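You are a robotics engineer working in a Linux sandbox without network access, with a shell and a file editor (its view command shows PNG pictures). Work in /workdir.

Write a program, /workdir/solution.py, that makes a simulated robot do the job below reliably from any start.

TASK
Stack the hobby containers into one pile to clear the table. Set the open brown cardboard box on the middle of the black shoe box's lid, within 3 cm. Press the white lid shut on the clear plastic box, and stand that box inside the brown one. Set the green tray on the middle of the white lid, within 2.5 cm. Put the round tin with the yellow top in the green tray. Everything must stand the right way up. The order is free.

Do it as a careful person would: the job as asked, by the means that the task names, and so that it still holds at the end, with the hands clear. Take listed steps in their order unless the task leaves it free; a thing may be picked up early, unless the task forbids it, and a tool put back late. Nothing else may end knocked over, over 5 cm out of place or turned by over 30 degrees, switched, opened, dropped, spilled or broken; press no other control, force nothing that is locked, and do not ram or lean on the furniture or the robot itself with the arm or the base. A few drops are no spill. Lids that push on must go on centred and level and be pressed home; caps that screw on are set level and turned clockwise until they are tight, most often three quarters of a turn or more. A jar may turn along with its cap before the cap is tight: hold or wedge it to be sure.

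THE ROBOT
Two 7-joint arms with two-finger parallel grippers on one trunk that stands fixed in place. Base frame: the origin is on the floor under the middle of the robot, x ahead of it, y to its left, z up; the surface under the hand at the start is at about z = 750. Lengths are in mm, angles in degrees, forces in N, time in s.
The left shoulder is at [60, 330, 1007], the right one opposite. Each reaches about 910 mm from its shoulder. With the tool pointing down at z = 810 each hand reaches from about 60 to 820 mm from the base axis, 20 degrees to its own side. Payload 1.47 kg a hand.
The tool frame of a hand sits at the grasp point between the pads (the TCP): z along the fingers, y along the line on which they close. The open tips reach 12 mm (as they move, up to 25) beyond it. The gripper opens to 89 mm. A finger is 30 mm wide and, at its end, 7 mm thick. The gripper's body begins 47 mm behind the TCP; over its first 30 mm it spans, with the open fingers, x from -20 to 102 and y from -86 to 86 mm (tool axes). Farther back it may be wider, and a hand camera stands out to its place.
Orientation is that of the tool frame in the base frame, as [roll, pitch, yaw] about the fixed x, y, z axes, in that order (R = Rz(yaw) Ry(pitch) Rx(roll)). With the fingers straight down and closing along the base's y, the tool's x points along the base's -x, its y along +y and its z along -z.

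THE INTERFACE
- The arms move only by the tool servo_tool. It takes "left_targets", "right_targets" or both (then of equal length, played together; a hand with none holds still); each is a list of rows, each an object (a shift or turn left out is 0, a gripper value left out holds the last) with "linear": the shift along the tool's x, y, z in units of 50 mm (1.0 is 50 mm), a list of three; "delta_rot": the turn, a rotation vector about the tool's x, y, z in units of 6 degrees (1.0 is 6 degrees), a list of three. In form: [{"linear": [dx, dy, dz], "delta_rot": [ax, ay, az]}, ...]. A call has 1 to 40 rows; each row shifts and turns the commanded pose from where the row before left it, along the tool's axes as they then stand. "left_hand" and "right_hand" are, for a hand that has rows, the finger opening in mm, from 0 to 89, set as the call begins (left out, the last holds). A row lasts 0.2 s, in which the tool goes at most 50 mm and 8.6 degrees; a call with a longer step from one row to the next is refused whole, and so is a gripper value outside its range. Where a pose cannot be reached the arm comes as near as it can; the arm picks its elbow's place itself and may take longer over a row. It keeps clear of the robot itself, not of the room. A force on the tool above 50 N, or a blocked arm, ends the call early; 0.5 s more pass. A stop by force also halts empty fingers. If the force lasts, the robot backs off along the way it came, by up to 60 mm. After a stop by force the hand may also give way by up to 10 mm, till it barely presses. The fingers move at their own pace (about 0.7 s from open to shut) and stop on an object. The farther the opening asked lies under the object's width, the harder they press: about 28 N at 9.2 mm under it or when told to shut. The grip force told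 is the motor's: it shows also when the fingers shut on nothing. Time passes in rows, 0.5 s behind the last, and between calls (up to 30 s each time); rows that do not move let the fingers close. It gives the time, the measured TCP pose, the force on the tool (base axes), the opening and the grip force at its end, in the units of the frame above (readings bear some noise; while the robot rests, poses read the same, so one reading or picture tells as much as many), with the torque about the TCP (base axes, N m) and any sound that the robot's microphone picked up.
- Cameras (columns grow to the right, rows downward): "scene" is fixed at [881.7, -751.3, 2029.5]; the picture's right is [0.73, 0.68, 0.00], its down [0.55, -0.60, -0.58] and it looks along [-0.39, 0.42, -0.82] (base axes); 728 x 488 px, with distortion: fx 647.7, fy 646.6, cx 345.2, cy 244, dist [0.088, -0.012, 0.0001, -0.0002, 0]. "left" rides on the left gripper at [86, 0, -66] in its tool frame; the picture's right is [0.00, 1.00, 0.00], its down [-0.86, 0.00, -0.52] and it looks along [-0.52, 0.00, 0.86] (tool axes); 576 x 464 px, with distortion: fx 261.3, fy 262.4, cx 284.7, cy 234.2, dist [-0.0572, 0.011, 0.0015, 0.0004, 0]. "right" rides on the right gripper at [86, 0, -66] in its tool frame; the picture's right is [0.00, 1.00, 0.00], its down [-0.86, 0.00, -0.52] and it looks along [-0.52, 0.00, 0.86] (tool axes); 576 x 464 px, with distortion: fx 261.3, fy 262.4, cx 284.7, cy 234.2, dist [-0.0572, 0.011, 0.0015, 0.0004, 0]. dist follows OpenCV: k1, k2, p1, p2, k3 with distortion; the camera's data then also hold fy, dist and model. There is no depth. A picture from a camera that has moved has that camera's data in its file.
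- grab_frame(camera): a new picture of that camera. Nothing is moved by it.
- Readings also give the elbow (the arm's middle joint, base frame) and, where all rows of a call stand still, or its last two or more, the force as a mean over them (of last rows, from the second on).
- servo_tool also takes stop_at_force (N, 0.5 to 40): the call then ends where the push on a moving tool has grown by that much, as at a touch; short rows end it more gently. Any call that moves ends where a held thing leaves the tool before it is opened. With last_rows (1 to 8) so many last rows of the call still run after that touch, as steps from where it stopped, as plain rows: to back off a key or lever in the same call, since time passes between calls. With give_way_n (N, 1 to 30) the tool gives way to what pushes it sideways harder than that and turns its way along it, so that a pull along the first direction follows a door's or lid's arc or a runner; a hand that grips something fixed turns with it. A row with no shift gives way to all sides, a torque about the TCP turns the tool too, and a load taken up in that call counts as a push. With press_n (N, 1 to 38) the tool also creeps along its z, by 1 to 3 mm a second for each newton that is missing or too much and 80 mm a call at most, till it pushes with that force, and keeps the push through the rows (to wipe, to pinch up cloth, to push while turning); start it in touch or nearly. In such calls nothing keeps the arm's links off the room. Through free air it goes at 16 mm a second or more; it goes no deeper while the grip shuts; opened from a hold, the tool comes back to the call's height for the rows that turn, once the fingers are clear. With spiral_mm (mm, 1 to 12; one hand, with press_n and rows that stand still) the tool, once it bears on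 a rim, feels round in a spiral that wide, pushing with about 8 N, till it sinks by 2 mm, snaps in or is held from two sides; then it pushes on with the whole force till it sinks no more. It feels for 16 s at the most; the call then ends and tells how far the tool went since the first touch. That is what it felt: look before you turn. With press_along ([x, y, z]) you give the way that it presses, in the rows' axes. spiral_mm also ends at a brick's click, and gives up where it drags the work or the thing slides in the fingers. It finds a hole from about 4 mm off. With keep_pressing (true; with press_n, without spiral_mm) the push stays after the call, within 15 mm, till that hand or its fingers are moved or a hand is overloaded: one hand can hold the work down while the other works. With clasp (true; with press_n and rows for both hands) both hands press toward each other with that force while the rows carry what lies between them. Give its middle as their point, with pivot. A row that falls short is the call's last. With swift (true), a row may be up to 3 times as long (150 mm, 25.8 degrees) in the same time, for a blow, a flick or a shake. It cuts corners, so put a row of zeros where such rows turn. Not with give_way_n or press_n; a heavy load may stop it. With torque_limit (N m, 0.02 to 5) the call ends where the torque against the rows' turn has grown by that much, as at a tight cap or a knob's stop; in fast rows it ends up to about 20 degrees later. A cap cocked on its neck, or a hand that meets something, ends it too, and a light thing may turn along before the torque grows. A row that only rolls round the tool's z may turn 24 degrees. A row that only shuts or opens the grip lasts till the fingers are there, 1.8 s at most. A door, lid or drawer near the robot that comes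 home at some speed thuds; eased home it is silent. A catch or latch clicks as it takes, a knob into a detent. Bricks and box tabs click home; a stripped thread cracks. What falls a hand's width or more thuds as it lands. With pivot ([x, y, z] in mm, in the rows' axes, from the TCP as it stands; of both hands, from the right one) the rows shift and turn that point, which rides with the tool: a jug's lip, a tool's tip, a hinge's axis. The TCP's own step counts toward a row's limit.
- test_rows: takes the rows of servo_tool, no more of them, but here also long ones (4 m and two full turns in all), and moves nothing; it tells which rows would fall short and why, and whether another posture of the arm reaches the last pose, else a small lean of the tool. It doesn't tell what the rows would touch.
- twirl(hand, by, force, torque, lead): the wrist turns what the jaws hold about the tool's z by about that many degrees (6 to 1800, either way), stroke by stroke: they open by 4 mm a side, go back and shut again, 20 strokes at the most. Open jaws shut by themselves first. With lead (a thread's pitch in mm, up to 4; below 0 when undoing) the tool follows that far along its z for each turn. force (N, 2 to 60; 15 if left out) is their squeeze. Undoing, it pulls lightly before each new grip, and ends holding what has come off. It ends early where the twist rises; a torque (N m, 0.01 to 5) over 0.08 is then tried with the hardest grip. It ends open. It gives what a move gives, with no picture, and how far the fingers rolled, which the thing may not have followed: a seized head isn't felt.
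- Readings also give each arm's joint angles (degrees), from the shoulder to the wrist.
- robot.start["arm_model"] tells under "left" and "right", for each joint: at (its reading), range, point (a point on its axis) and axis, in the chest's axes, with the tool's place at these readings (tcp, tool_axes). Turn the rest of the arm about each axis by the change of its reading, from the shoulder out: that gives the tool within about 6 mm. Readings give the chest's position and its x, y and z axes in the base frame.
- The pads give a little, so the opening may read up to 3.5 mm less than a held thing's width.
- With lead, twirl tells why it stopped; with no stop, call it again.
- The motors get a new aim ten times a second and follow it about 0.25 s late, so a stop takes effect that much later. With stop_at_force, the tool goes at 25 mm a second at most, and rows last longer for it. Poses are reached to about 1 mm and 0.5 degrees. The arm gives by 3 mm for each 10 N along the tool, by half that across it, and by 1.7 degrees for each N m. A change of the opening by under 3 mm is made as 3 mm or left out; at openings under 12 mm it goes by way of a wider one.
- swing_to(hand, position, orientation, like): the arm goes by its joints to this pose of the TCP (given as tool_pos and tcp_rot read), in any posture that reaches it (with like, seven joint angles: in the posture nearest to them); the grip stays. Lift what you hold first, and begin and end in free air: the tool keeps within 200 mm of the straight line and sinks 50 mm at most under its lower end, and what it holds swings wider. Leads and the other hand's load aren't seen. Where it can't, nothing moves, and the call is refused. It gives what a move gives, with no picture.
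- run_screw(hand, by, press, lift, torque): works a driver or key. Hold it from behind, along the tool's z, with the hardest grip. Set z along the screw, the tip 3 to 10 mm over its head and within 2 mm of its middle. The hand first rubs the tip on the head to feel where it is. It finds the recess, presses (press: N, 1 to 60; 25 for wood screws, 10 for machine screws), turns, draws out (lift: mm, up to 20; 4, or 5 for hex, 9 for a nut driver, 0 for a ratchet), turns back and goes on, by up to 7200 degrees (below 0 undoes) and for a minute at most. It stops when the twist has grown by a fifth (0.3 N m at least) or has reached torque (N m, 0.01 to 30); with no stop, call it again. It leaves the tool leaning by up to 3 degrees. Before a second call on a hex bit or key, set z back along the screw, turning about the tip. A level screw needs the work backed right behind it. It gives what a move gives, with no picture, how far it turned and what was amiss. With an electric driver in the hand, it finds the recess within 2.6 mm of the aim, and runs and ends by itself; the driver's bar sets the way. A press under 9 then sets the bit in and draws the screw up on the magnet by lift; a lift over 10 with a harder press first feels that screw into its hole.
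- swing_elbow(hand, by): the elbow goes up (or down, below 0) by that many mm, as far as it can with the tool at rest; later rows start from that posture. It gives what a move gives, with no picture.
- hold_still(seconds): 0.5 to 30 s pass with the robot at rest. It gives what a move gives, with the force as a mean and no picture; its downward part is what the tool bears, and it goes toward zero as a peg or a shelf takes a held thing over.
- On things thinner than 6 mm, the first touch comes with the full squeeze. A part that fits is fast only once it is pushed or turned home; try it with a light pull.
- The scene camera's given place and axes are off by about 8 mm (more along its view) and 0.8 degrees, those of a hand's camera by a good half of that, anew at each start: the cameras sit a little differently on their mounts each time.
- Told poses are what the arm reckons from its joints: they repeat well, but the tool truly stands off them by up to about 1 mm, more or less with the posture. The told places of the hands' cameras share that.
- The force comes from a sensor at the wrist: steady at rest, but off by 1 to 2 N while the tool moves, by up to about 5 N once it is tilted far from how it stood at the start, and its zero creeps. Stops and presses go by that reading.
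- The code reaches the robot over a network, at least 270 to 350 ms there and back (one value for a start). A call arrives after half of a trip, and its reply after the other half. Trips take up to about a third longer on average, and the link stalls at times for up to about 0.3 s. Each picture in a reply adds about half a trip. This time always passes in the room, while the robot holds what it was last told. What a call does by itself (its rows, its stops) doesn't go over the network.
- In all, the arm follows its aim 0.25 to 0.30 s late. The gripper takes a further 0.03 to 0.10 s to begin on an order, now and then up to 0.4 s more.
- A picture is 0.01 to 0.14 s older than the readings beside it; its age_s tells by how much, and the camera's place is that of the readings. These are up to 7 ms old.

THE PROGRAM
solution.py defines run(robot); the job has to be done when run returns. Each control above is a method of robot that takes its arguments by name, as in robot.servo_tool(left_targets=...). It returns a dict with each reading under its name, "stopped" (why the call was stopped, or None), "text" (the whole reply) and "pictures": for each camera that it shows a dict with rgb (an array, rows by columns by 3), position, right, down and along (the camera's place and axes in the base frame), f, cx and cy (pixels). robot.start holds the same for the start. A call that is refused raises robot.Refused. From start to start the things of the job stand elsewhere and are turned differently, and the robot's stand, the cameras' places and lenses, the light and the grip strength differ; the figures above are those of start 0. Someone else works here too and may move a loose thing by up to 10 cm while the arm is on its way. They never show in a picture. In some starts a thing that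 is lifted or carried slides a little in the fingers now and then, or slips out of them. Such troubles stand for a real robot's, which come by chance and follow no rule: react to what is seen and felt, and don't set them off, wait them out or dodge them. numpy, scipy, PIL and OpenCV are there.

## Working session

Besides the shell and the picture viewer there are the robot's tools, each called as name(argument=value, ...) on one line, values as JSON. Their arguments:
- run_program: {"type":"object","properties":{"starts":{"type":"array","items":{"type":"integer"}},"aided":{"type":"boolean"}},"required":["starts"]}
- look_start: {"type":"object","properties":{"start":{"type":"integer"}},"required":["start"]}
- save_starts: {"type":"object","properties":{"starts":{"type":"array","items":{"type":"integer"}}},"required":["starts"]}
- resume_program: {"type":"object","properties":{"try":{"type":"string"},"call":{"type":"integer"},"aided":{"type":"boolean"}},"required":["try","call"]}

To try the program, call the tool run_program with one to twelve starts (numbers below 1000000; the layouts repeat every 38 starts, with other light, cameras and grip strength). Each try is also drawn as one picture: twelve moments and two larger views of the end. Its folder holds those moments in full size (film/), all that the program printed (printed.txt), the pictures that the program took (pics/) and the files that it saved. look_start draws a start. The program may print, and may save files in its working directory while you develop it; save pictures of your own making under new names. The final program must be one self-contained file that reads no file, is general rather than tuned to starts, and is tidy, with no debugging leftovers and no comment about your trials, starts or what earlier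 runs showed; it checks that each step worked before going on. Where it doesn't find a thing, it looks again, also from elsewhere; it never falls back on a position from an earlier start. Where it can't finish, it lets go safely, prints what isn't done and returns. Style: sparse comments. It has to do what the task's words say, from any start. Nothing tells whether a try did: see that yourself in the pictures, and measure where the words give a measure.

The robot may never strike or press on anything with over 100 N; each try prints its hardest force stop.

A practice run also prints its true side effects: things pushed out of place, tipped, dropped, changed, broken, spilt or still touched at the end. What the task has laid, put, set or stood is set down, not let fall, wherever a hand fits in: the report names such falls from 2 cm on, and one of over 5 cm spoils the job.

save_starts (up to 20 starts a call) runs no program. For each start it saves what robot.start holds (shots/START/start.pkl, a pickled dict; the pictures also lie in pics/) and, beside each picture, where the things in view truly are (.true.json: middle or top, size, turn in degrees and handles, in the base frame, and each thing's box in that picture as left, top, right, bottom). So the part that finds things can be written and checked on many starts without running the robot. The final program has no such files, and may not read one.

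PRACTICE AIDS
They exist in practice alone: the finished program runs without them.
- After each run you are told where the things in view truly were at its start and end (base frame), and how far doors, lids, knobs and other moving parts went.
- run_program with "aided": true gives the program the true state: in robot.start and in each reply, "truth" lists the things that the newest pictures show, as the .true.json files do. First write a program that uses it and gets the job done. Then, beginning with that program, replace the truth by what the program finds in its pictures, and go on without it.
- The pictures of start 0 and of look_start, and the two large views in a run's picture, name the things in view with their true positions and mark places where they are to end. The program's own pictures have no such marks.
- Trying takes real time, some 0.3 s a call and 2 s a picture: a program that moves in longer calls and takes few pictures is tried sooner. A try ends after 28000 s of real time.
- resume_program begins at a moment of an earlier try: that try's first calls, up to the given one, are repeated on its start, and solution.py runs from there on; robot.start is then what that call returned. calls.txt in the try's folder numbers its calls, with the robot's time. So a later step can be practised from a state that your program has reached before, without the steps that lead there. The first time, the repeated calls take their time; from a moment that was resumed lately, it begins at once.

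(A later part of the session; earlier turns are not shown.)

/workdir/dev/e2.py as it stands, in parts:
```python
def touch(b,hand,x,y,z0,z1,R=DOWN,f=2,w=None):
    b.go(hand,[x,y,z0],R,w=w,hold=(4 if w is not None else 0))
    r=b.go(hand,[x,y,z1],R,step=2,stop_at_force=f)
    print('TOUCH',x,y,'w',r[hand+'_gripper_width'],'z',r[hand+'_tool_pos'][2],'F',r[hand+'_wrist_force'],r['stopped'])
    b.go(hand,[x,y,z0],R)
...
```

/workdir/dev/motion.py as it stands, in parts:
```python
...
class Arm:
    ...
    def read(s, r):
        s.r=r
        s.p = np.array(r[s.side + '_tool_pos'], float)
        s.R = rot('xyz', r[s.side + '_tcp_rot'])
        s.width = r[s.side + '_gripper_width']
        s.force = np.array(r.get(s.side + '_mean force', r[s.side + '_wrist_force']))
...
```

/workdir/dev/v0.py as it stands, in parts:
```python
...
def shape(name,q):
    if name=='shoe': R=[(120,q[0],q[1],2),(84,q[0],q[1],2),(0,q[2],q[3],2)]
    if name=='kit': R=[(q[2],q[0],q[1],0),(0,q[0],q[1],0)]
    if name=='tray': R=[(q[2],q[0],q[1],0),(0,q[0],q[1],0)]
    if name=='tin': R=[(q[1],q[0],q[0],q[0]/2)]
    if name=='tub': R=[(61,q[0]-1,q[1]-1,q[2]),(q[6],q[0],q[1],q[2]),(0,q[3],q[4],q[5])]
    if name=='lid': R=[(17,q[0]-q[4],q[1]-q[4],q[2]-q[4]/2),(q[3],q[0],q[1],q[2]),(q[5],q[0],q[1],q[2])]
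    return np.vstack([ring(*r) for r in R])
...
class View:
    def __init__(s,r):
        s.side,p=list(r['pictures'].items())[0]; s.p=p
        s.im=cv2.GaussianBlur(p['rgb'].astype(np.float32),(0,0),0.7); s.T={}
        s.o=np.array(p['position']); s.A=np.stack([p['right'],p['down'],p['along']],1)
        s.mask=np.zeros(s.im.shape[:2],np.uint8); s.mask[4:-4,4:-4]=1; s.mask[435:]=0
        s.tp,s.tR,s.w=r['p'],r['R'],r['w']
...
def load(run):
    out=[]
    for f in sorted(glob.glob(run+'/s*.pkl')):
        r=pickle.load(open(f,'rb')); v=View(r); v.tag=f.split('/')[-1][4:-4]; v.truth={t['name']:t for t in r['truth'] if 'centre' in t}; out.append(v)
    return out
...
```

```bash
cd /workdir; mkdir -p src; cat > src/a_base.py <<'E'
"""Stacks the hobby containers on the shoe box.

Things are found by fitting their outlines to the hand cameras' pictures, and are set down by touch.
Lengths are in mm, angles in degrees. A thing's frame sits at the middle of its underside.
"""
from dataclasses import dataclass
from itertools import product
from typing import Callable

import cv2
import numpy as np
from scipy.spatial.transform import Rotation

TABLE = 750.0
SAFE_Z = 1030.0
STRETCH = 635.0
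UP = np.array([0.0, 0.0, 1.0])
STILL = [{'linear': [0, 0, 0]}]


class Unfinished(Exception):
    """The job cannot be taken further."""


class Setback(Exception):
    """A step went wrong and may be tried again."""


# ---------------------------------------------------------------- geometry

def rot(axes, degrees):
    return Rotation.from_euler(axes, degrees, degrees=True).as_matrix()


def wrap(angle, period=360):
    return (angle + period / 2) % period - period / 2


def unit(angle):
    return np.array([np.cos(np.radians(angle)), np.sin(np.radians(angle)), 0.0])


def bearing(v):
    return np.degrees(np.arctan2(v[1], v[0]))


def down(heading, tilt=0):
    """Fingers down, with the camera on the side of `heading` and the tips tilted that way."""
    return rot('z', heading) @ rot('y', -tilt) @ np.diag([1.0, -1.0, -1.0])


def fingertip(opening):
    return np.interp(opening, [0, 15, 25, 40, 60, 89], [24.4, 25.1, 25.2, 24.2, 21.0, 12.2])


def ring(z, length, width, radius):
    """Points round a level rectangle with rounded corners."""
    points = []
    for k, (sx, sy) in enumerate(((1, 1), (-1, 1), (-1, -1), (1, -1))):
        corner = np.array([sx * (length / 2 - radius), sy * (width / 2 - radius), z])
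        points += [corner + radius * unit(90 * k + a) for a in np.linspace(0, 90, 7 if radius else 1)]
    return np.array(points)


class Pose:
    def __init__(self, p=(0, 0, 0), R=np.eye(3)):
        self.p, self.R = np.array(p, float), R

    def __matmul__(self, other):
        if isinstance(other, Pose):
            return Pose(self @ other.p, self.R @ other.R)
        return self.p + np.asarray(other, float) @ self.R.T

    def __add__(self, shift):
        return Pose(self.p + shift, self.R)

    def inverse(self):
        return Pose(-self.p @ self.R, self.R.T)

    def back(self, distance):
        return self + -distance * self.R[:, 2]

    def at_height(self, z):
        return self + (z - self.p[2]) * UP

    def varied(self, change):
        return Pose(self.p + change[:3], Rotation.from_rotvec(change[3:], degrees=True).as_matrix() @ self.R)

    def turned(self, angle):
        return Pose(self.p, self.R @ rot('z', angle))

    def level(self, z):
        return Pose([*self.p[:2], z], rot('z', self.yaw))

    def apart(self, other):
        return np.linalg.norm((self.p - other.p)[:2])

    def angle_to(self, other):
        return np.degrees(Rotation.from_matrix(self.R.T @ other.R).magnitude())

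    @property
    def yaw(self):
        return bearing(self.R[:, 0])

    @property
    def tilt(self):
        return np.degrees(np.arccos(min(self.R[2, 2], 1.0)))


# ---------------------------------------------------------------- the things

def share(rgb, weights):
    return rgb @ np.float32(weights) / (rgb.sum(-1) + 40)


def paleness(rgb):
    return rgb.min(-1) / 200


def greyness(rgb):
    return rgb.min(-1) / (rgb.max(-1) + 1)


@dataclass(eq=False)
class Thing:
    name: str
    rings: tuple            # (z, length, width, corner radius), the widest near the top first
    height: float
    tone: Callable          # grows from the surroundings into the thing
    colour: Callable        # true for its pixels
    floor: float = 0.0      # height at which it bears the next thing
    grasps: tuple = ()      # (tool pose in the thing's frame, cost)
    opening: float = 0.0    # of the fingers: coming, squeezing, leaving
    squeeze: float = 0.0
    release: float = 0.0
    gauge: tuple = ()       # range of the opening when it is held
    pose: Pose = None
    view: object = None

    def __post_init__(self):
        self.hull = np.vstack([ring(*r) for r in self.rings])
        self.half = np.array(self.rings[0][1:3]) / 2
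        self.round = self.half[0] == self.half[1]


def pinch(tips, heading, tilt=0, beyond=24.5):
    """Tool pose whose fingertips end at `tips`, or with their lower corner at that height."""
    return Pose(np.add(tips, 15 * np.sin(np.radians(tilt)) * UP), down(heading, tilt)).back(beyond)


def make_things():
    sides, ends = (1, -1), (0, 180)
    shoe = Thing('black shoe box', ((120, 317, 199, 2), (84, 317, 199, 2), (0, 311, 191, 2)), 120,
                 lambda c: c[..., 2] / -300, lambda c: c.max(-1) < 125, floor=120)
    box = Thing('brown box', ((36, 200.8, 215.4, 0), (0, 200.8, 215.4, 0)), 36,
                lambda c: share(c, (1, 0, -1)), lambda c: share(c, (1, 0, -1)) > 0.08, floor=1.5,
                grasps=[(pinch(unit(90 * k) * (98, 105.5)[k % 2] + 11.5 * UP, 90 * (k + s)), 0)
                        for k, s in product(range(4), sides)],
                opening=40, release=30, gauge=(0.8, 6))
    # The clear box's wall leans outward, and only a deep pinch along it carries the box level.
    tub = Thing('clear box', ((59.5, 162.4, 90.3, 25.5), (61, 161.4, 89.3, 25.5), (0, 140, 68, 15.5)), 61,
                paleness, lambda c: (greyness(c) < 0.86) & (abs(share(c, (0, 1, -1)) - share(c, (1, -1, 0))) < 0.1),
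                floor=52.5,
                grasps=[(Pose([0, s * 37.2, 34], rot('x', -6 * s) @ down(h)), 0) for s, h in product(sides, ends)],
                opening=34, release=30, gauge=(1.2, 7))
    lid = Thing('white lid', ((15.5, 170.2, 98.2, 30), (17, 165.2, 93.2, 27.5), (0.5, 170.2, 98.2, 30)), 17,
                paleness, lambda c: (greyness(c) > 0.74) & (c.min(-1) > 70), floor=17,
                grasps=[(pinch([0, s * 42.5, 13.5], h), 0) for s, h in product(sides, ends)],
                opening=26, release=20, gauge=(10, 15))
    tray = Thing('green tray', ((16, 129, 89.2, 0), (0, 129, 89.2, 0)), 16,
                 lambda c: share(c, (-1, 2, -1)), lambda c: share(c, (-1, 2, -1)) > 0.1, floor=1.5,
                 grasps=[(pinch(unit(h) * -t + [0, s * 43.5, 4.5], h, t), 6 * t)
                         for s, h, t in product(sides, ends, (0, 12, 22, 32, 40))],
                 opening=26, release=20, gauge=(0.8, 6))
    tin = Thing('round tin', ((23.7, 75.8, 75.8, 37.9),), 24,
                lambda c: share(c, (0.6, 0.6, -1.2)), lambda c: share(c, (0, 1, -1)) > 0.1,
                grasps=[(pinch(5 * UP, h, t, 17), 6 * t) for h, t in product(range(0, 360, 15), (0, 12, 22))],
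                opening=89, squeeze=60, release=86, gauge=(71, 78))
    return shoe, box, tub, lid, tray, tin


E
cat > src/b_vision.py <<'E'
# ---------------------------------------------------------------- seeing

MOUNT_SLACK = (5, 5, 8, 0.5, 0.5, 0.5)
FLAT = (30, 30, 1e-3, 1e-3, 1e-3, 10)
LOOSE = (30, 30, 8, 5, 5, 10)
HELD = (5, 5, 5, 4, 4, 3)


def sample(image, uv, how=cv2.INTER_LINEAR):
    return cv2.remap(image, uv.astype(np.float32), None, how)


class View:
    """One picture of a hand camera. `mount` is that camera's offset from its told place."""

    def __init__(self, picture, mount, tool, opening):
        self.picture, self.mount = picture, mount
        self.rgb = cv2.GaussianBlur(picture['rgb'].astype(np.float32), (0, 0), 0.7)
        self.told = Pose(picture['position'], np.stack([picture[k] for k in ('right', 'down', 'along')], 1))
        self.tones = {}
        self.free = np.zeros(self.rgb.shape[:2], np.uint8)
        self.free[4:-30, 4:-4] = 1
        y, z = opening / 2, fingertip(opening)
        finger = ((y - 4, z + 4), (y + 12, z + 4), (y - 4, z - 60), (y + 20, z - 60))
        knuckle = ((y, z - 42), (y + 26, z - 42), (0, z - 80), (max(y + 26, 55), z - 80))
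        for side, part in product((1, -1), (finger, knuckle)):
            self.hide(tool @ [(x, side * a, b) for x in (-18, 19) for a, b in part])

    def hide(self, points, margin=0):
        outline = cv2.convexHull(self.project(points).astype(np.int32))
        cv2.fillConvexPoly(self.free, outline, 0)
        if margin:
            cv2.polylines(self.free, [outline], True, 0, 2 * margin)

    def rays(self, points, mount=None):
        """Undistorted image coordinates and depths."""
        camera = self.told @ Pose().varied(self.mount if mount is None else mount)
        local = (points - camera.p) @ camera.R
        depth = np.maximum(local[..., 2], 5)
        return np.clip(local[..., :2] / depth[..., None], -3, 3), depth

    def project(self, points, mount=None):
        x, y = np.moveaxis(self.rays(points, mount)[0], -1, 0)
        lens, r = self.picture, x * x + y * y
        k1, k2, p1, p2, k3 = lens['dist']
        gain = 1 + r * (k1 + r * (k2 + r * k3))
        return np.stack([(x * gain + 2 * p1 * x * y + p2 * (r + 2 * x * x)) * lens['f'] + lens['cx'],
                         (y * gain + 2 * p2 * x * y + p1 * (r + 2 * y * y)) * lens['fy'] + lens['cy']], -1)

    def tone(self, thing):
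        if thing not in self.tones:
            self.tones[thing] = thing.tone(self.rgb).astype(np.float32)
        return self.tones[thing]

    def colours(self, points):
        """The pixels at those of the points that are in sight."""
        uv = self.project(points)[None]
        return sample(self.rgb, uv)[sample(self.free, uv, cv2.INTER_NEAREST) > 0]

    def edges(self, thing, pose, reach, mount=None):
        """Searches across the thing's expected outline, `reach` pixels each way, for its edge.

        Gives the outline's points that are in sight (in the thing's frame), where their edges are seen,
        the normals (scaled down for near points) and whether the edge is distinct.
        """
        corners = cv2.convexHull(self.rays(pose @ thing.hull, mount)[0].astype(np.float32), returnPoints=False)
        loop = thing.hull[np.append(corners, corners[0])]
        length = np.r_[0, np.cumsum(np.linalg.norm(np.diff(loop, axis=0), axis=1))]
        stations = (np.arange(160) + 0.5) / 160 * length[-1]
        points, ahead = (np.stack([np.interp(stations + d, length, c) for c in loop.T], 1) for d in (0, 0.3))
        uv = self.project(pose @ points, mount)
        along = self.project(pose @ ahead, mount) - uv
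        along /= np.linalg.norm(along, axis=1, keepdims=True) + 1e-9
        scale = np.maximum(1, 200 / self.rays(pose @ points, mount)[1])[:, None]
        across = along[:, ::-1] * [1, -1] * scale
        steps = np.arange(-reach - 3, reach + 3.1, 0.5)
        lines = uv[:, None] + steps[:, None] * across[:, None]
        seen = sample(self.free, lines[:, ::3], cv2.INTER_NEAREST).all(1)
        profile = np.mean([sample(self.tone(thing), lines + d * along[:, None]) for d in (-1.2, 0, 1.2)], 0)
        drop, steps = profile[:, :-6] - profile[:, 6:], steps[3:-3]
        row = np.arange(len(drop))
        best = np.argmax((drop * np.exp(-0.6 * (steps / reach) ** 2))[:, 2:-2], 1) + 2
        best += (drop[row, best + 1] > drop[row, best]).astype(int) - (drop[row, best - 1] > drop[row, best])
        a, b, c = (drop[row, best + k] for k in (-1, 0, 1))
        offset = steps[best] + 0.5 * np.clip((a - c) / np.minimum(2 * (a - 2 * b + c), -1e-6), -0.5, 0.5)
        return points[seen], (uv + offset[:, None] * across)[seen], (across / scale ** 2)[seen], b[seen] > 0.04

    def misfit(self, pose, edges, mount=None):
        points, uv, normals, _ = edges
        return ((self.project(pose @ points, mount) - uv) * normals).sum(1)

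    def match(self, thing, pose):
        """How well the picture bears out the pose, from 0 to 1. It must be pinned along both axes."""
        edges = self.edges(thing, pose, 4)
        points, distinct = edges[0], edges[3]
        grid = [(x * thing.half[0], y * thing.half[1], thing.height)
                for x, y in product(np.linspace(-0.7, 0.7, 9), repeat=2)]
        inside = self.colours(pose @ grid)
        if len(points) < 20 or (len(inside) > 8 and thing.colour(inside).mean() < 0.6):
            return 0.0
        hits = distinct & (abs(self.misfit(pose, edges)) < 1.5)
        beyond = abs(points[:, :2]) - thing.half
        for axis in (0, 1):
            sides = [(beyond.argmax(1) == axis) & (points[:, axis] * s > 0) for s in (1, -1)]
            if max(hits[side].sum() / (side.sum() + 2) for side in sides) < 0.45:
                return 0.0
        return hits.mean() * min(1.0, 0.7 + len(points) / 400)

    def candidates(self, thing, z, count=4, cell=4.0):
        """Likely level poses at height z, from a template search in the picture as seen from above."""
        xs, ys = np.arange(100, 1100, cell), np.arange(-800, 800, cell)
        grid = np.dstack([*np.meshgrid(xs, ys), np.full((len(ys), len(xs)), z + thing.height)])
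        uv = self.project(grid)
        free = cv2.erode(sample(self.free, uv, cv2.INTER_NEAREST), np.ones((3, 3), np.uint8))
        free &= self.rays(grid)[1] > 20
        tone = cv2.GaussianBlur(sample(self.tone(thing), uv), (0, 0), 0.8)
        gy, gx = np.gradient(tone)
        weight = free / np.maximum(np.hypot(gx, gy), 0.04)
        inflow = -np.gradient(gx * weight, axis=1) - np.gradient(gy * weight, axis=0)
        outline = ring(*thing.rings[0])[:, :2].astype(np.float32) / cell
        field = (inflow / cv2.arcLength(outline, True)
                 + 0.5 * free * thing.colour(sample(self.rgb, uv)) / cv2.contourArea(outline)).astype(np.float32)
        middle = int(np.linalg.norm(thing.half) / cell) + 2
        yaws = [0] if thing.round else range(0, 180, 5)
        scores = []
        for yaw in yaws:
            template = np.zeros((2 * middle + 1,) * 2, np.uint8)
            corners = (outline @ rot('z', yaw)[:2, :2].T + middle) * 16
            cv2.fillConvexPoly(template, corners.round().astype(np.int32), 255, cv2.LINE_AA, 4)
            scores.append(cv2.filter2D(field, -1, template / np.float32(255), borderType=cv2.BORDER_CONSTANT))
        best, turn = np.max(scores, 0), np.argmax(scores, 0)
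        for _ in range(count):
            j, i = np.unravel_index(best.argmax(), best.shape)
            if best[j, i] < 0.35:
                break
            pose = Pose([xs[i], ys[j], z], rot('z', yaws[turn[j, i]]))
            yield pose
            if not thing.round and thing.half.min() > 0.8 * thing.half.max():
                yield pose.turned(90)
            cv2.circle(best, (int(i), int(j)), 7, 0, -1)


def fit(thing, guess, views, slack, calibrate=False):
    """The pose near `guess` that fits the outlines in the views; with `calibrate`, also the camera's mount."""
    mount = views[0].mount
    spread = np.array([*slack, *(MOUNT_SLACK if calibrate else ())], float)
    x = np.zeros(len(spread))

    def unpack(x):
        return guess.varied(x[:6]), (x[6:] if calibrate else mount)

    for reach in (14, 10, 6, 4, 3):
        edges = [view.edges(thing, unpack(x)[0], reach, unpack(x)[1]) for view in views]
        distinct = np.concatenate([e[3] for e in edges])
        if distinct.sum() < 12:
            break

        def misfit(x):
            pose, offset = unpack(x)
            return np.concatenate([view.misfit(pose, e, offset) for view, e in zip(views, edges)])[distinct]

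        error = misfit(x)
        slopes = np.stack([(misfit(x + d) - error) / 0.01 for d in 0.01 * np.eye(len(x))], 1)
        step = np.zeros(len(x))
        for scale in np.geomspace(reach / 2, reach / 7, 6):
            weight = 0.45 / (1 + ((error + slopes @ step) / scale) ** 2)
            step = -np.linalg.solve(slopes.T * weight @ slopes + np.diag(spread ** -2),
                                    slopes.T @ (weight * error) + x / spread ** 2)
        x += step
    return unpack(x) if calibrate else unpack(x)[0]


def track(view, thing, guess, slack):
    """The thing's pose near `guess`, or None."""
    pose = fit(thing, guess, [view], slack)
    return pose if view.match(thing, pose) > 0.5 else None


def locate(view, thing, heights, guess=None):
    """The pose of a thing at rest on one of the heights, or None. A pose near level is made level."""
    def judge(start):
        pose = fit(thing, start, [view], LOOSE)
        return view.match(thing, pose), pose

    score, pose = judge(guess) if guess else (0, None)
    if score < 0.8:
        others = [judge(start) for z in heights for start in view.candidates(thing, z)]
        score, pose = max([(score, pose)] + others, key=lambda found: found[0])
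    if score < 0.55:
        return None
    z = min(heights, key=lambda z: abs(z - pose.p[2]))
    if pose.tilt < (4 if thing.round else 2) and abs(pose.p[2] - z) < 4:
        return fit(thing, pose.level(z), [view], FLAT)
    return pose


E
cat > dev/t1.py <<'E'
import sys,glob,pickle,time
exec(open('/workdir/src/a_base.py').read()+open('/workdir/src/b_vision.py').read())
NAMES=dict(shoe='shoe box',kit='kit box',tub='lidded parts box',lid='lid',tray='parts tray',tin='tin of beeswax')
T=dict(zip(NAMES,make_things()))
def truepose(r,n):
    tt={t['name']:t for t in r['truth'] if 'centre' in t}; t=tt.get(NAMES[n]) or (tt.get('box lid') if n=='shoe' else None)
    if t is None: return None,0
    return Pose([*t['centre'][:2],750 if n=='shoe' else t['centre'][2]-t['size'][2]/2],rot('z',t['yaw'])),t['tilt']
def view(r,M=None):
    side,p=list(r['pictures'].items())[0]
    return View(p,np.zeros(6) if M is None else M[side][:6],Pose(r['p'],r['R']),r['w'])
if __name__=='__main__':
  for run in sys.argv[1:]:
    o=[]
    for f in sorted(glob.glob(run+'/s*survey*.pkl')):
        r=pickle.load(open(f,'rb')); v=view(r); s=''
        for n in (('shoe','kit','tin','tub') if 'left' in r['pictures'] else ('shoe','tub','lid','tray','kit')):
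            tp,_=truepose(r,n); t0=time.time(); p=locate(v,T[n],[TABLE])
            if p is None: s+=' %s:-'%n if tp else ''
            elif tp is None: s+=' %s:FALSE'%n
            else:
                e=p.apart(tp); a=0 if n=='tin' else abs(wrap(p.yaw-tp.yaw,180))
                s+=' %s:%.2f'%(n,v.match(T[n],p))+('' if e<22 and a<4 else '(BAD %d %d)'%(e,a))
        o.append(s)
    print(run[-7:],'|'.join(o))
E
cd dev; time python t1.py ../runs/019_start*
```

```text
_start0  shoe:0.94 kit:0.97 tin:1.00 tub:1.00(BAD 12 4)| shoe:- kit:0.92 tin:1.00 tub:0.65(BAD 833 24)| shoe:0.67 kit:0.89 tin:1.00 tub:0.69(BAD 857 31)| shoe:0.56(BAD 59 87) tub:1.00 lid:1.00 tray:1.00 kit:0.82| shoe:0.89 tub:0.78(BAD 225 51) lid:1.00 tray:1.00 kit:0.79(BAD 1216 20)| shoe:- tub:1.00 lid:1.00 tray:0.95 kit:-
_start1  shoe:0.97 kit:0.91 tin:1.00 tub:0.64(BAD 381 20)| shoe:0.63 kit:0.92 tin:1.00 tub:-| shoe:0.60(BAD 22 2) kit:0.89 tin:1.00 tub:0.71(BAD 987 55)| shoe:0.98 tub:0.98 lid:1.00 tray:0.99 kit:0.72(BAD 54 76)| shoe:0.89 tub:0.86(BAD 293 54) lid:1.00 tray:1.00 kit:0.58(BAD 22 89)| shoe:- tub:0.99 lid:1.00 tray:0.87 kit:-
start10  shoe:0.95 kit:0.94 tin:1.00 tub:0.69(BAD 516 37)| shoe:- kit:0.97 tin:1.00 tub:0.74(BAD 810 75)| shoe:0.85 kit:0.77 tin:1.00 tub:0.68(BAD 600 23)| shoe:0.97 tub:1.00 lid:0.99 tray:0.99 kit:0.91| shoe:0.89 tub:0.81(BAD 358 23) lid:1.00 tray:1.00 kit:-| shoe:0.60(BAD 73 0) tub:- lid:1.00 tray:0.95 kit:-
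_start3  shoe:0.72 kit:0.92 tin:1.00 tub:0.91(BAD 167 43)| shoe:0.62 kit:- tin:1.00 tub:-| shoe:0.88 kit:0.76 tin:1.00 tub:0.71(BAD 893 51)| shoe:0.95 tub:1.00 lid:1.00 tray:1.00 kit:0.97| shoe:0.89 tub:0.81(BAD 317 36) lid:1.00 tray:1.00 kit:0.79(BAD 1272 9)| shoe:- tub:1.00 lid:1.00 tray:0.99 kit:-
_start4  shoe:0.98 kit:0.96 tin:1.00 tub:1.00| shoe:0.70 kit:0.85 tin:1.00 tub:0.59(BAD 860 43)| shoe:0.58(BAD 26 4) kit:0.86 tin:1.00 tub:-| shoe:1.00 tub:1.00 lid:0.99 tray:1.00 kit:0.72(BAD 36 9)| shoe:0.92 tub:0.69(BAD 247 55) lid:1.00 tray:1.00 kit:0.62(BAD 1145 42)| shoe:0.70(BAD 35 1) tub:1.00 lid:1.00 tray:0.78(BAD 850 82) kit:-
_start5  shoe:0.97 kit:0.86 tin:1.00 tub:0.84(BAD 18 9)| shoe:0.75 kit:0.81 tin:1.00 tub:0.61(BAD 795 43)| shoe:0.84(BAD 23 0) kit:0.72(BAD 9 88) tin:1.00 tub:-| shoe:0.97 tub:1.00 lid:0.99 tray:0.98 kit:0.82(BAD 54 6)| shoe:0.92 tub:0.89(BAD 365 54) lid:1.00 tray:1.00 kit:0.57(BAD 1140 81)| shoe:0.69(BAD 29 1) tub:0.82 lid:1.00 tray:0.80(BAD 760 82) kit:-
_start6  shoe:0.94 kit:0.89 tin:1.00 tub:1.00| shoe:0.56 kit:0.91 tin:1.00 tub:-| shoe:- kit:0.92 tin:1.00 tub:-| shoe:0.97 tub:1.00 lid:1.00 tray:0.99 kit:0.72(BAD 74 81)| shoe:0.84 tub:0.80(BAD 286 17) lid:1.00 tray:0.99 kit:0.64(BAD 29 0)| shoe:0.50 tub:1.00 lid:1.00 tray:1.00 kit:-
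_start7  shoe:0.92 kit:0.97 tin:1.00 tub:0.89| shoe:0.72 kit:0.92 tin:1.00 tub:-| shoe:- kit:0.92 tin:1.00 tub:-| shoe:0.94 tub:0.93 lid:1.00 tray:0.99 kit:0.72(BAD 40 88)| shoe:0.91 tub:0.83(BAD 378 20) lid:1.00 tray:0.99 kit:0.83| shoe:0.57 tub:0.90 lid:1.00 tray:0.96 kit:-
_start8  shoe:0.96 kit:0.99 tin:1.00 tub:0.70(BAD 241 69)| shoe:0.67 kit:0.92 tin:1.00 tub:0.66(BAD 797 41)| shoe:0.80(BAD 26 0) kit:0.82 tin:1.00 tub:-| shoe:0.92 tub:1.00 lid:0.99 tray:1.00 kit:-| shoe:0.87 tub:0.79(BAD 372 9) lid:1.00 tray:0.99 kit:0.61(BAD 1097 60)| shoe:- tub:1.00 lid:1.00 tray:1.00 kit:-
_start9  shoe:0.96 kit:0.97 tin:1.00 tub:0.91(BAD 254 30)| shoe:0.82 kit:0.90 tin:1.00 tub:-| shoe:0.83(BAD 24 0) kit:0.89 tin:1.00 tub:-| shoe:0.98 tub:1.00 lid:0.99 tray:0.99 kit:0.70(BAD 10 78)| shoe:0.93 tub:0.72(BAD 258 27) lid:1.00 tray:1.00 kit:0.69(BAD 1123 56)| shoe:0.00 tub:0.83(BAD 256 27) lid:1.00 tray:1.00 kit:-
real	1m7.547s
user	1m6.048s
sys	0m1.196s
```

```bash
cd /workdir/dev; cat > t2.py <<'E'
from t1 import *
ims=[]
for run,k,n in (('3',0,'tub'),('5',4,'tub'),('9',0,'tub'),('1',2,'tub'),('0',4,'kit'),('4',5,'tray'),('5',2,'kit'),('3',2,'tub')):
    r=pickle.load(open(glob.glob('../runs/019_start%s/s0%d*.pkl'%(run,k))[0],'rb')); v=view(r); p=locate(v,T[n],[TABLE]); im=v.picture['rgb'][:,:,::-1].copy()
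    cv2.polylines(im,[cv2.convexHull(v.project(p@T[n].hull).astype(np.int32))],True,(0,0,255),1); ims.append(im); print(n,p.p.round(),round(p.tilt))
cv2.imwrite('m.png',cv2.resize(np.vstack([np.hstack(ims[:4]),np.hstack(ims[4:])]),None,fx=.8,fy=.8,interpolation=cv2.INTER_AREA))
for tag,n in (('tub_look','tub'),('tub_placed','tub'),('tub_grip','tub'),('lid_look','lid'),('lid_pressed','lid'),('lid_over','lid'),('tray_look','tray'),('kit_look','kit'),('tin_look','tin'),('tin_over','tin')):
    C=[]
    for f in glob.glob('../runs/019*/s*_%s.pkl'%tag):
        r=pickle.load(open(f,'rb')); v=view(r,pickle.load(open(f.rsplit('/',1)[0]+'/mount.pk','rb'))); p,_=truepose(r,n); t=T[n]
        C.append(v.colours(p@[(x*t.half[0],y*t.half[1],t.height) for x,y in product(np.linspace(-.7,.7,9),repeat=2)]))
    C=np.vstack(C); q=lambda a:np.percentile(a,[3,50,97]).round(2).tolist()
    print(tag,'grey',q(greyness(C)),'r-b',q(share(C,(1,0,-1))),'g2',q(share(C,(-1,2,-1))),'min',q(C.min(1).round()))
E
python t2.py
```

```text
tub [ 590. -488.  749.] 14
tub [ 646. -539.  748.] 14
tub [ 637. -491.  748.] 13
tub [609. 470. 748.] 29
kit [ 424. -792.  740.] 13
tray [ 247. -730.  748.] 12
kit [372. 328. 747.] 13
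tub [650. 348. 752.] 5
tub_look grey [0.4, 0.65, 0.86] r-b [-0.26, -0.13, -0.04] g2 [-0.05, -0.03, -0.01] min [65.82, 108.0, 170.0]
tub_placed grey [0.68, 0.81, 0.97] r-b [-0.02, 0.06, 0.11] g2 [-0.02, -0.01, 0.01] min [92.0, 108.0, 138.0]
tub_grip grey [0.55, 0.78, 0.99] r-b [-0.18, -0.07, 0.06] g2 [-0.05, -0.02, 0.01] min [91.42, 142.0, 254.0]
lid_look grey [0.9, 0.97, 0.99] r-b [-0.03, 0.0, 0.03] g2 [-0.01, 0.0, 0.02] min [184.0, 230.0, 248.0]
lid_pressed grey [0.87, 0.95, 0.98] r-b [-0.02, 0.01, 0.04] g2 [-0.01, 0.0, 0.01] min [150.0, 188.0, 220.0]
lid_over grey [0.84, 0.93, 0.98] r-b [-0.01, 0.02, 0.05] g2 [-0.01, 0.0, 0.01] min [108.0, 175.0, 204.0]
tray_look grey [0.5, 0.55, 0.67] r-b [-0.11, -0.08, -0.04] g2 [0.14, 0.26, 0.3] min [55.0, 82.0, 152.0]
kit_look grey [0.4, 0.48, 0.56] r-b [0.16, 0.2, 0.24] g2 [-0.03, -0.01, 0.01] min [25.0, 60.5, 104.0]
tin_look grey [0.38, 0.41, 0.56] r-b [0.08, 0.24, 0.26] g2 [0.02, 0.11, 0.13] min [66.0, 87.0, 107.0]
tin_over grey [0.29, 0.34, 0.43] r-b [0.16, 0.27, 0.3] g2 [0.03, 0.08, 0.11] min [24.0, 41.0, 71.04]
```

View /workdir/dev/m.png

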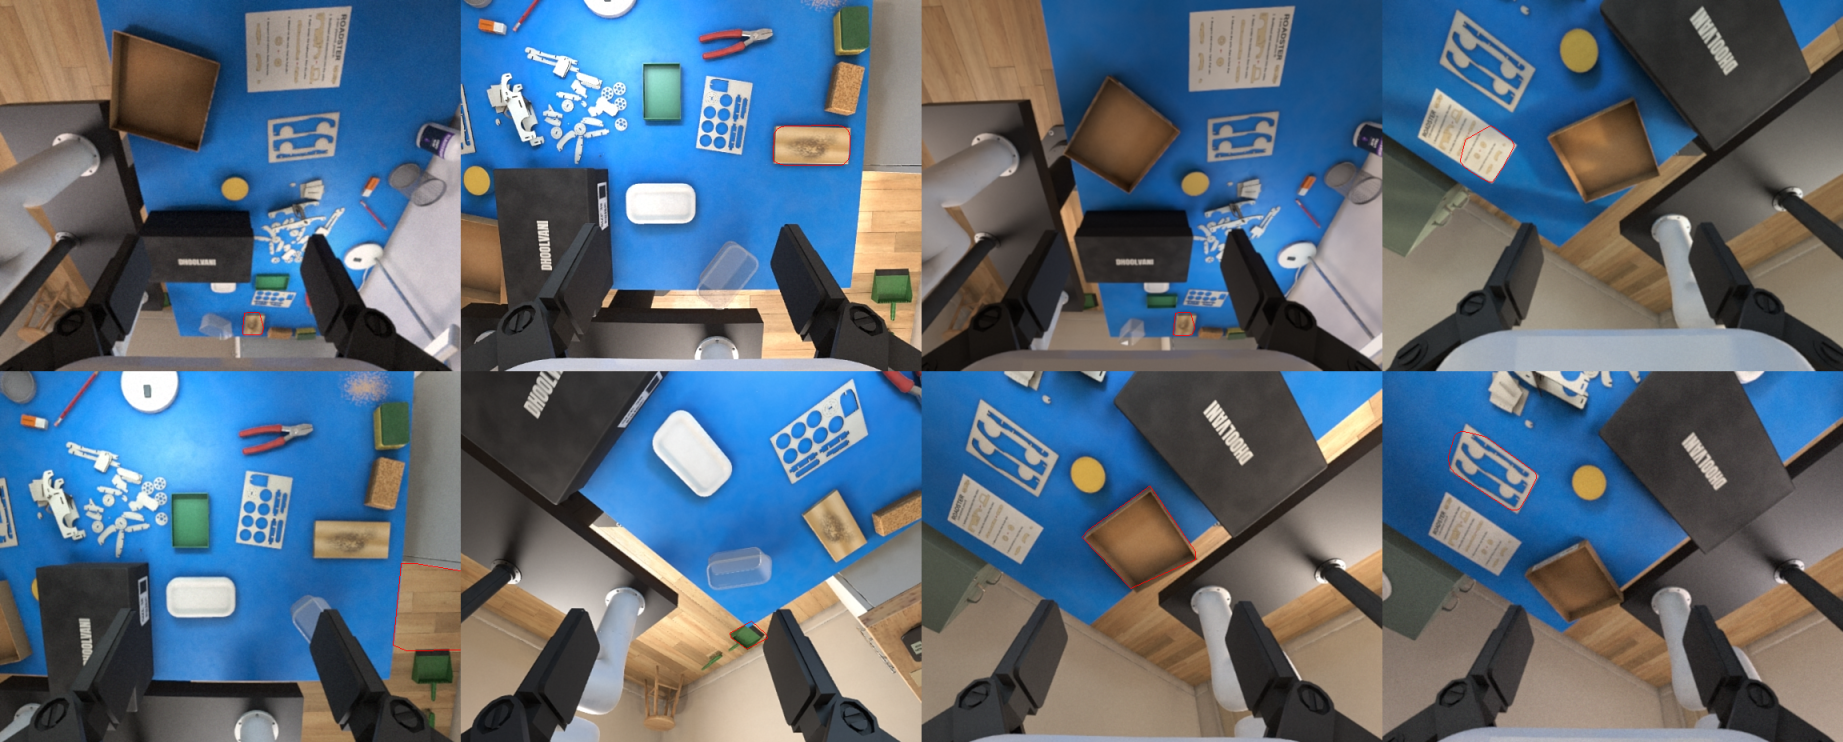

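```bash
cd /workdir; python - <<'E'
s=open('src/a_base.py').read()
s=s.replace("""                paleness, lambda c: (greyness(c) < 0.86) & (abs(share(c, (0, 1, -1)) - share(c, (1, -1, 0))) < 0.1),
                floor=52.5,
""","""                paleness, lambda c: (greyness(c) > 0.35) & (share(c, (1, 0, -1)) < -0.04), clear=True, floor=52.5,
""")
s=s.replace("""    floor: float = 0.0  ""","""    clear: bool = False     # then that holds on the blue table only
    floor: float = 0.0  """)
s=s.replace("lambda c: share(c, (0, 1, -1)) > 0.1,","lambda c: share(c, (0.5, 0.5, -1)) > 0.12,")
s=s.replace("(greyness(c) > 0.74)","(greyness(c) > 0.78)")
s=s.replace('''@dataclass(eq=False)''','''def bare_table(rgb):
    return share(rgb, (1, 0, -1)) < -0.12


@dataclass(eq=False)''')
open('src/a_base.py','w').write(s)
s=open('src/b_vision.py').read()
s=s.replace("""        grid = [(x * thing.half[0], y * thing.half[1], thing.height)
                for x, y in product(np.linspace(-0.7, 0.7, 9), repeat=2)]
        inside = self.colours(pose @ grid)
        if len(points) < 20 or (len(inside) > 8 and thing.colour(inside).mean() < 0.6):
            return 0.0
""","""        if len(points) < 20:
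            return 0.0
""")
s=s.replace("""    def candidates(self""","""    def plausible(self, thing, pose):
        \"\"\"Whether the colours fit, inside the outline and, on the table, around it.\"\"\"
        grid = [(x * thing.half[0], y * thing.half[1], thing.height)
                for x, y in product(np.linspace(-0.7, 0.7, 9), repeat=2)]
        inside = self.colours(pose @ grid)
        coloured = len(inside) < 8 or thing.colour(inside).mean() > 0.6
        if pose.p[2] > TABLE + 50:
            return coloured or thing.clear
        around = self.colours(pose @ ring(thing.height, *(2 * thing.half + 40), thing.half.min()))
        return coloured and bare_table(around).sum() > 0.35 * len(around)

    def candidates(self""")
s=s.replace("        free &= self.rays(grid)[1] > 20\n","        free &= (self.rays(grid)[1] > 20) & (np.linalg.norm(grid - self.told.p, axis=2) < 800)\n")
s=s.replace("LOOSE = ","LEVEL = (30, 30, 8, 1e-3, 1e-3, 10)\nLOOSE = ")
a=s.index("def locate(")
s=s[:a]+'''def locate(view, thing, heights, guess=None, least=0.55):
    """The pose of a thing at rest on one of the heights, or None. A pose near level is made level."""
    def judge(pose):
        pose = fit(thing, pose, [view], LOOSE)
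        return view.plausible(thing, pose) * (view.match(thing, pose) - 0.012 * max(0, pose.tilt - 4)), pose

    score, pose = judge(guess) if guess else (0, None)
    if score < 0.85:
        others = [judge(fit(thing, start, [view], LEVEL)) for z in heights for start in view.candidates(thing, z)]
        score, pose = max([(score, pose)] + others, key=lambda found: found[0])
    if score < least:
        return None
    z = min(heights, key=lambda z: abs(z - pose.p[2]))
    if pose.tilt < (4 if thing.round else 2) and abs(pose.p[2] - z) < 4:
        return fit(thing, pose.level(z), [view], FLAT)
    return pose


'''
open('src/b_vision.py','w').write(s)
E
cd dev; cat > t3.py <<'E'
from t1 import *
from collections import defaultdict
S=defaultdict(list); rng=np.random.default_rng(0)
for run in sorted(glob.glob('../runs/019*')):
    M=pickle.load(open(run+'/mount.pk','rb'))
    for f in sorted(glob.glob(run+'/s*.pkl')):
        tag=f.split('/')[-1][4:-4]
        if tag.startswith('survey'): continue
        n,k=tag.split('_'); r=pickle.load(open(f,'rb')); v=view(r,M); tp,tt=truepose(r,n)
        if k in('look','placed','pressed','lost','nudged'): p=locate(v,T[n],[tp.p[2] if tp.p[2]>760 else TABLE],tp.varied(rng.normal(size=6)*[6,6,0,0,0,3]))
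        else: p=track(v,T[n],tp.varied(rng.normal(size=6)*[1.5,1.5,1,0,0,.7]),HELD)
        if p is None: S[tag].append(None); continue
        d=(p@[0,0,T[n].height/2]-tp.p-UP*T[n].height/2)@tp.R
        S[tag].append([*d,0 if n=='tin' else wrap(p.yaw-tp.yaw,180),p.tilt-tt,v.match(T[n],p)])
for tag,L in S.items():
    A=np.array([l for l in L if l]); print('%-12s n%d miss%d'%(tag,len(L),len(L)-len(A)),*(['mean',A.mean(0).round(1)[:5],'max',abs(A).max(0).round(1)[:5],'score',A[:,5].min().round(2)] if len(A) else []))
E
(python t1.py ../runs/019_start* | sed 's/ [a-z]*:-//g' > t1.out &  python t3.py; wait; cat t1.out)
```

```text
kit_look     n14 miss0 mean [-0.5  0.3 -0.2  0.   0.4] max [2.7 1.9 1.7 0.6 2.6] score 0.83
kit_near     n14 miss0 mean [-0.2 -0.5  0.7 -0.   1. ] max [1.3 5.9 3.  0.8 3.7] score 0.7
kit_grip     n10 miss7 mean [-1.  -0.2 -0.1  0.   0.4] max [1.4 1.4 0.7 0.1 0.5] score 0.76
kit_held     n10 miss5 mean [-0.4  0.4 -0.2 -0.1  0.6] max [1.5 1.5 1.1 0.2 1.3] score 0.73
kit_over     n10 miss5 mean [-0.4  0.   0.7 -0.1  0.6] max [1.8 0.8 1.4 0.8 0.9] score 0.72
kit_down     n10 miss6 mean [-0.1  0.2  0.2 -0.   0.4] max [1.6 1.2 1.2 0.6 0.5] score 0.76
kit_placed   n10 miss0 mean [-0.5 -0.4  0.2 -0.   0.2] max [3.8 2.8 1.6 0.4 2. ] score 0.0
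tub_look     n10 miss0 mean [ 0.5  0.6  1.2 -0.1  0.5] max [2.1 3.9 7.8 0.5 5.4] score 0.85
tub_near     n10 miss0 mean [ 0.3  0.1  0.5 -0.1  0.4] max [1.4 0.6 1.5 0.7 1.2] score 0.94
tub_grip     n10 miss0 mean [ 0.2  0.  -0.5 -0.4  1.1] max [1.2 1.4 2.9 1.5 2.1] score 0.71
tub_held     n10 miss0 mean [ 0.4 -0.  -0.1 -0.1  0.8] max [2.4 1.4 2.2 1.5 2.2] score 0.74
tub_over     n10 miss0 mean [ 0.5  0.4 -0.7 -0.2  0.6] max [1.6 2.3 3.1 1.6 1.5] score 0.73
tub_down     n10 miss0 mean [ 0.2  0.5 -1.2 -0.6  0.9] max [1.7 2.9 5.1 1.1 1.4] score 0.67
tub_placed   n10 miss0 mean [ 0.5  0.1 -0.   0.1  0. ] max [2.6 1.2 0.  0.5 0. ] score 0.98
lid_look     n11 miss0 mean [0.7 0.2 0.4 0.  0.5] max [1.7 1.7 2.6 0.5 0.8] score 1.0
lid_near     n11 miss0 mean [0.3 0.2 0.4 0.  0.5] max [1.5 1.3 2.4 0.5 0.7] score 1.0
lid_grip     n11 miss0 mean [-0.3  0.1  0.1  0.2 -0.2] max [2.  1.5 1.6 0.5 0.7] score 0.92
lid_lost     n1 miss0 mean [-0.2  0.4  0.3  0.5  0.6] max [0.2 0.4 0.3 0.5 0.6] score 1.0
lid_held     n10 miss0 mean [ 0.   0.1  0.5 -0.   0. ] max [1.5 1.6 1.6 0.8 0.6] score 0.84
lid_over     n10 miss0 mean [0.5 0.  0.1 0.6 0.6] max [2.8 1.2 1.7 2.5 2.7] score 0.84
lid_down     n10 miss0 mean [ 0.3  0.5  0.3  0.1 -0. ] max [1.5 1.1 1.9 0.3 0.8] score 0.89
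lid_placed   n10 miss0 mean [ 1.1  0.6 -1.1  0.  -1.6] max [3.4 1.7 3.3 0.4 3. ] score 0.99
lid_nudged   n30 miss0 mean [-0.2  0.7  0.7 -0.   0.2] max [3.3 3.4 4.5 1.  2.3] score 0.69
lid_pressed  n10 miss0 mean [ 0.8  0.1 -0.  -0.   0. ] max [2.8 1.3 0.  0.4 0. ] score 0.99
tray_look    n12 miss0 mean [ 0.2 -0.6 -0.2  0.  -0.2] max [1.9 1.7 2.  0.4 2. ] score 0.84
tray_near    n12 miss0 mean [ 0.1 -0.4  0.1  0.   0.8] max [1.8 1.8 1.8 0.4 1.5] score 0.93
tray_grip    n11 miss0 mean [ 0.3 -0.   0.5 -0.   0.5] max [2.1 1.9 1.8 0.3 0.8] score 0.92
tray_held    n10 miss0 mean [ 0.3  0.7  0.7 -0.1  0.8] max [1.6 1.8 1.7 0.5 2. ] score 0.91
tray_over    n10 miss0 mean [ 0.4  0.3  0.2 -0.1 -0.1] max [1.6 1.7 2.1 0.4 3.1] score 0.92
tray_down    n10 miss0 mean [ 0.4  0.1  0.8 -0.1  0.6] max [1.2 1.3 2.4 0.5 1.3] score 0.87
tray_placed  n10 miss0 mean [ 1.3  0.8 -0.1  0.1  0.3] max [2.9 2.6 1.4 0.5 3.1] score 0.81
tin_look     n11 miss0 mean [-0.2  0.9  0.   0.   0. ] max [1.7 2.7 0.  0.  0. ] score 1.0
tin_near     n11 miss0 mean [ 0.1  0.5 -0.6  0.   0.4] max [1.6 1.6 2.2 0.  1.2] score 1.0
tin_grip     n11 miss0 mean [-0.   0.4 -0.3  0.   0.5] max [2.  1.3 2.  0.  1.1] score 0.91
tin_lost     n1 miss0 mean [-0.3  2.6  0.   0.   0. ] max [0.3 2.6 0.  0.  0. ] score 1.0
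tin_held     n10 miss0 mean [-0.2  0.4 -0.5  0.   0.6] max [1.6 1.6 2.6 0.  1.7] score 0.9
tin_over     n10 miss0 mean [-0.2  0.6 -0.5  0.   0.5] max [1.7 2.4 3.  0.  0.8] score 0.91
tin_down     n10 miss0 mean [-0.1  0.6 -0.4  0.   0.5] max [2.  1.6 2.6 0.  0.8] score 0.87
tin_placed   n10 miss0 mean [-0.   0.7  0.5  0.   0.2] max [2.6 2.4 4.6 0.  1.5] score 0.94
tray_bump    n1 miss0 mean [-1.8 -1.1 -2.4 -0.   1. ] max [1.8 1.1 2.4 0.  1. ] score 1.0
tray_lost    n1 miss0 mean [-0.3  0.  -2.  -0.1 -2. ] max [0.3 0.  2.  0.1 2. ] score 0.97
_start0  shoe:0.97 kit:0.98 tin:1.00| shoe:0.66 kit:0.92 tin:1.00| shoe:0.65 kit:0.96 tin:1.00| tub:1.00 lid:1.00 tray:1.00| shoe:0.89 lid:1.00 tray:1.00| tub:1.00 lid:1.00 tray:0.95
_start1  shoe:0.98 kit:0.91 tin:1.00 tub:0.57(BAD 1026 39)| shoe:0.56(BAD 80 89) kit:0.92 tin:1.00| kit:0.89 tin:1.00 tub:0.78(BAD 958 41)| shoe:0.98 tub:0.98 lid:1.00 tray:0.99| shoe:0.88 lid:1.00 tray:1.00| tub:0.98 lid:1.00 tray:0.89
start10  shoe:0.95 kit:0.94 tin:1.00| kit:0.97 tin:1.00| shoe:0.85 kit:0.77 tin:1.00| shoe:0.97 tub:1.00 lid:0.99 tray:1.00| shoe:0.89 lid:1.00 tray:1.00| tub:0.79 lid:1.00 tray:0.95
_start3  shoe:0.73(BAD 27 0) kit:0.91 tin:1.00| shoe:0.66 tin:1.00| shoe:0.88 kit:0.78 tin:1.00| tub:1.00 lid:1.00 tray:1.00| shoe:0.89 lid:1.00 tray:1.00| tub:1.00 lid:1.00 tray:0.99
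_start4  shoe:0.98 kit:0.96 tin:1.00| shoe:0.71 kit:0.85(BAD 11 89) tin:1.00| kit:0.86 tin:1.00| tub:1.00 lid:0.99 tray:1.00| shoe:0.92 lid:1.00 tray:1.00| tub:1.00 lid:1.00
_start5  shoe:0.98 kit:0.86 tin:1.00| shoe:0.76 kit:0.81 tin:1.00| kit:0.74(BAD 9 89) tin:1.00| tub:1.00 lid:0.99 tray:1.00| shoe:0.92 lid:1.00 tray:1.00| tub:0.81 lid:1.00
_start6  shoe:0.93 kit:0.89 tin:1.00 tub:0.61(BAD 1025 30)| kit:0.92 tin:1.00| kit:0.92 tin:1.00 tub:0.71(BAD 960 32)| shoe:0.97 tub:1.00 lid:1.00 tray:0.99| lid:1.00 tray:0.99 kit:0.64(BAD 29 0)| tub:1.00 lid:1.00 tray:1.00
_start7  shoe:0.92 kit:0.97 tin:1.00| kit:0.92 tin:1.00| kit:0.92 tin:1.00 tub:0.71(BAD 877 64)| tub:0.93 lid:1.00 tray:0.99| shoe:0.91 lid:1.00 tray:0.99| tub:0.90 lid:1.00 tray:0.96
_start8  shoe:0.98 kit:0.99 tin:1.00 tub:0.61(BAD 751 43)| shoe:0.68 kit:0.93 tin:1.00| kit:0.82 tin:1.00| tub:1.00 lid:0.99 tray:0.99| shoe:0.87 lid:1.00 tray:0.99| tub:1.00 lid:1.00 tray:1.00
_start9  shoe:0.98 kit:0.97 tin:1.00 tub:0.57(BAD 1131 57)| shoe:0.82 kit:0.90 tin:1.00| kit:0.89 tin:1.00| tub:1.00 lid:0.99 tray:0.99| shoe:0.93 lid:1.00 tray:1.00 kit:0.73(BAD 1120 57)| tub:0.98 lid:1.00 tray:1.00
```

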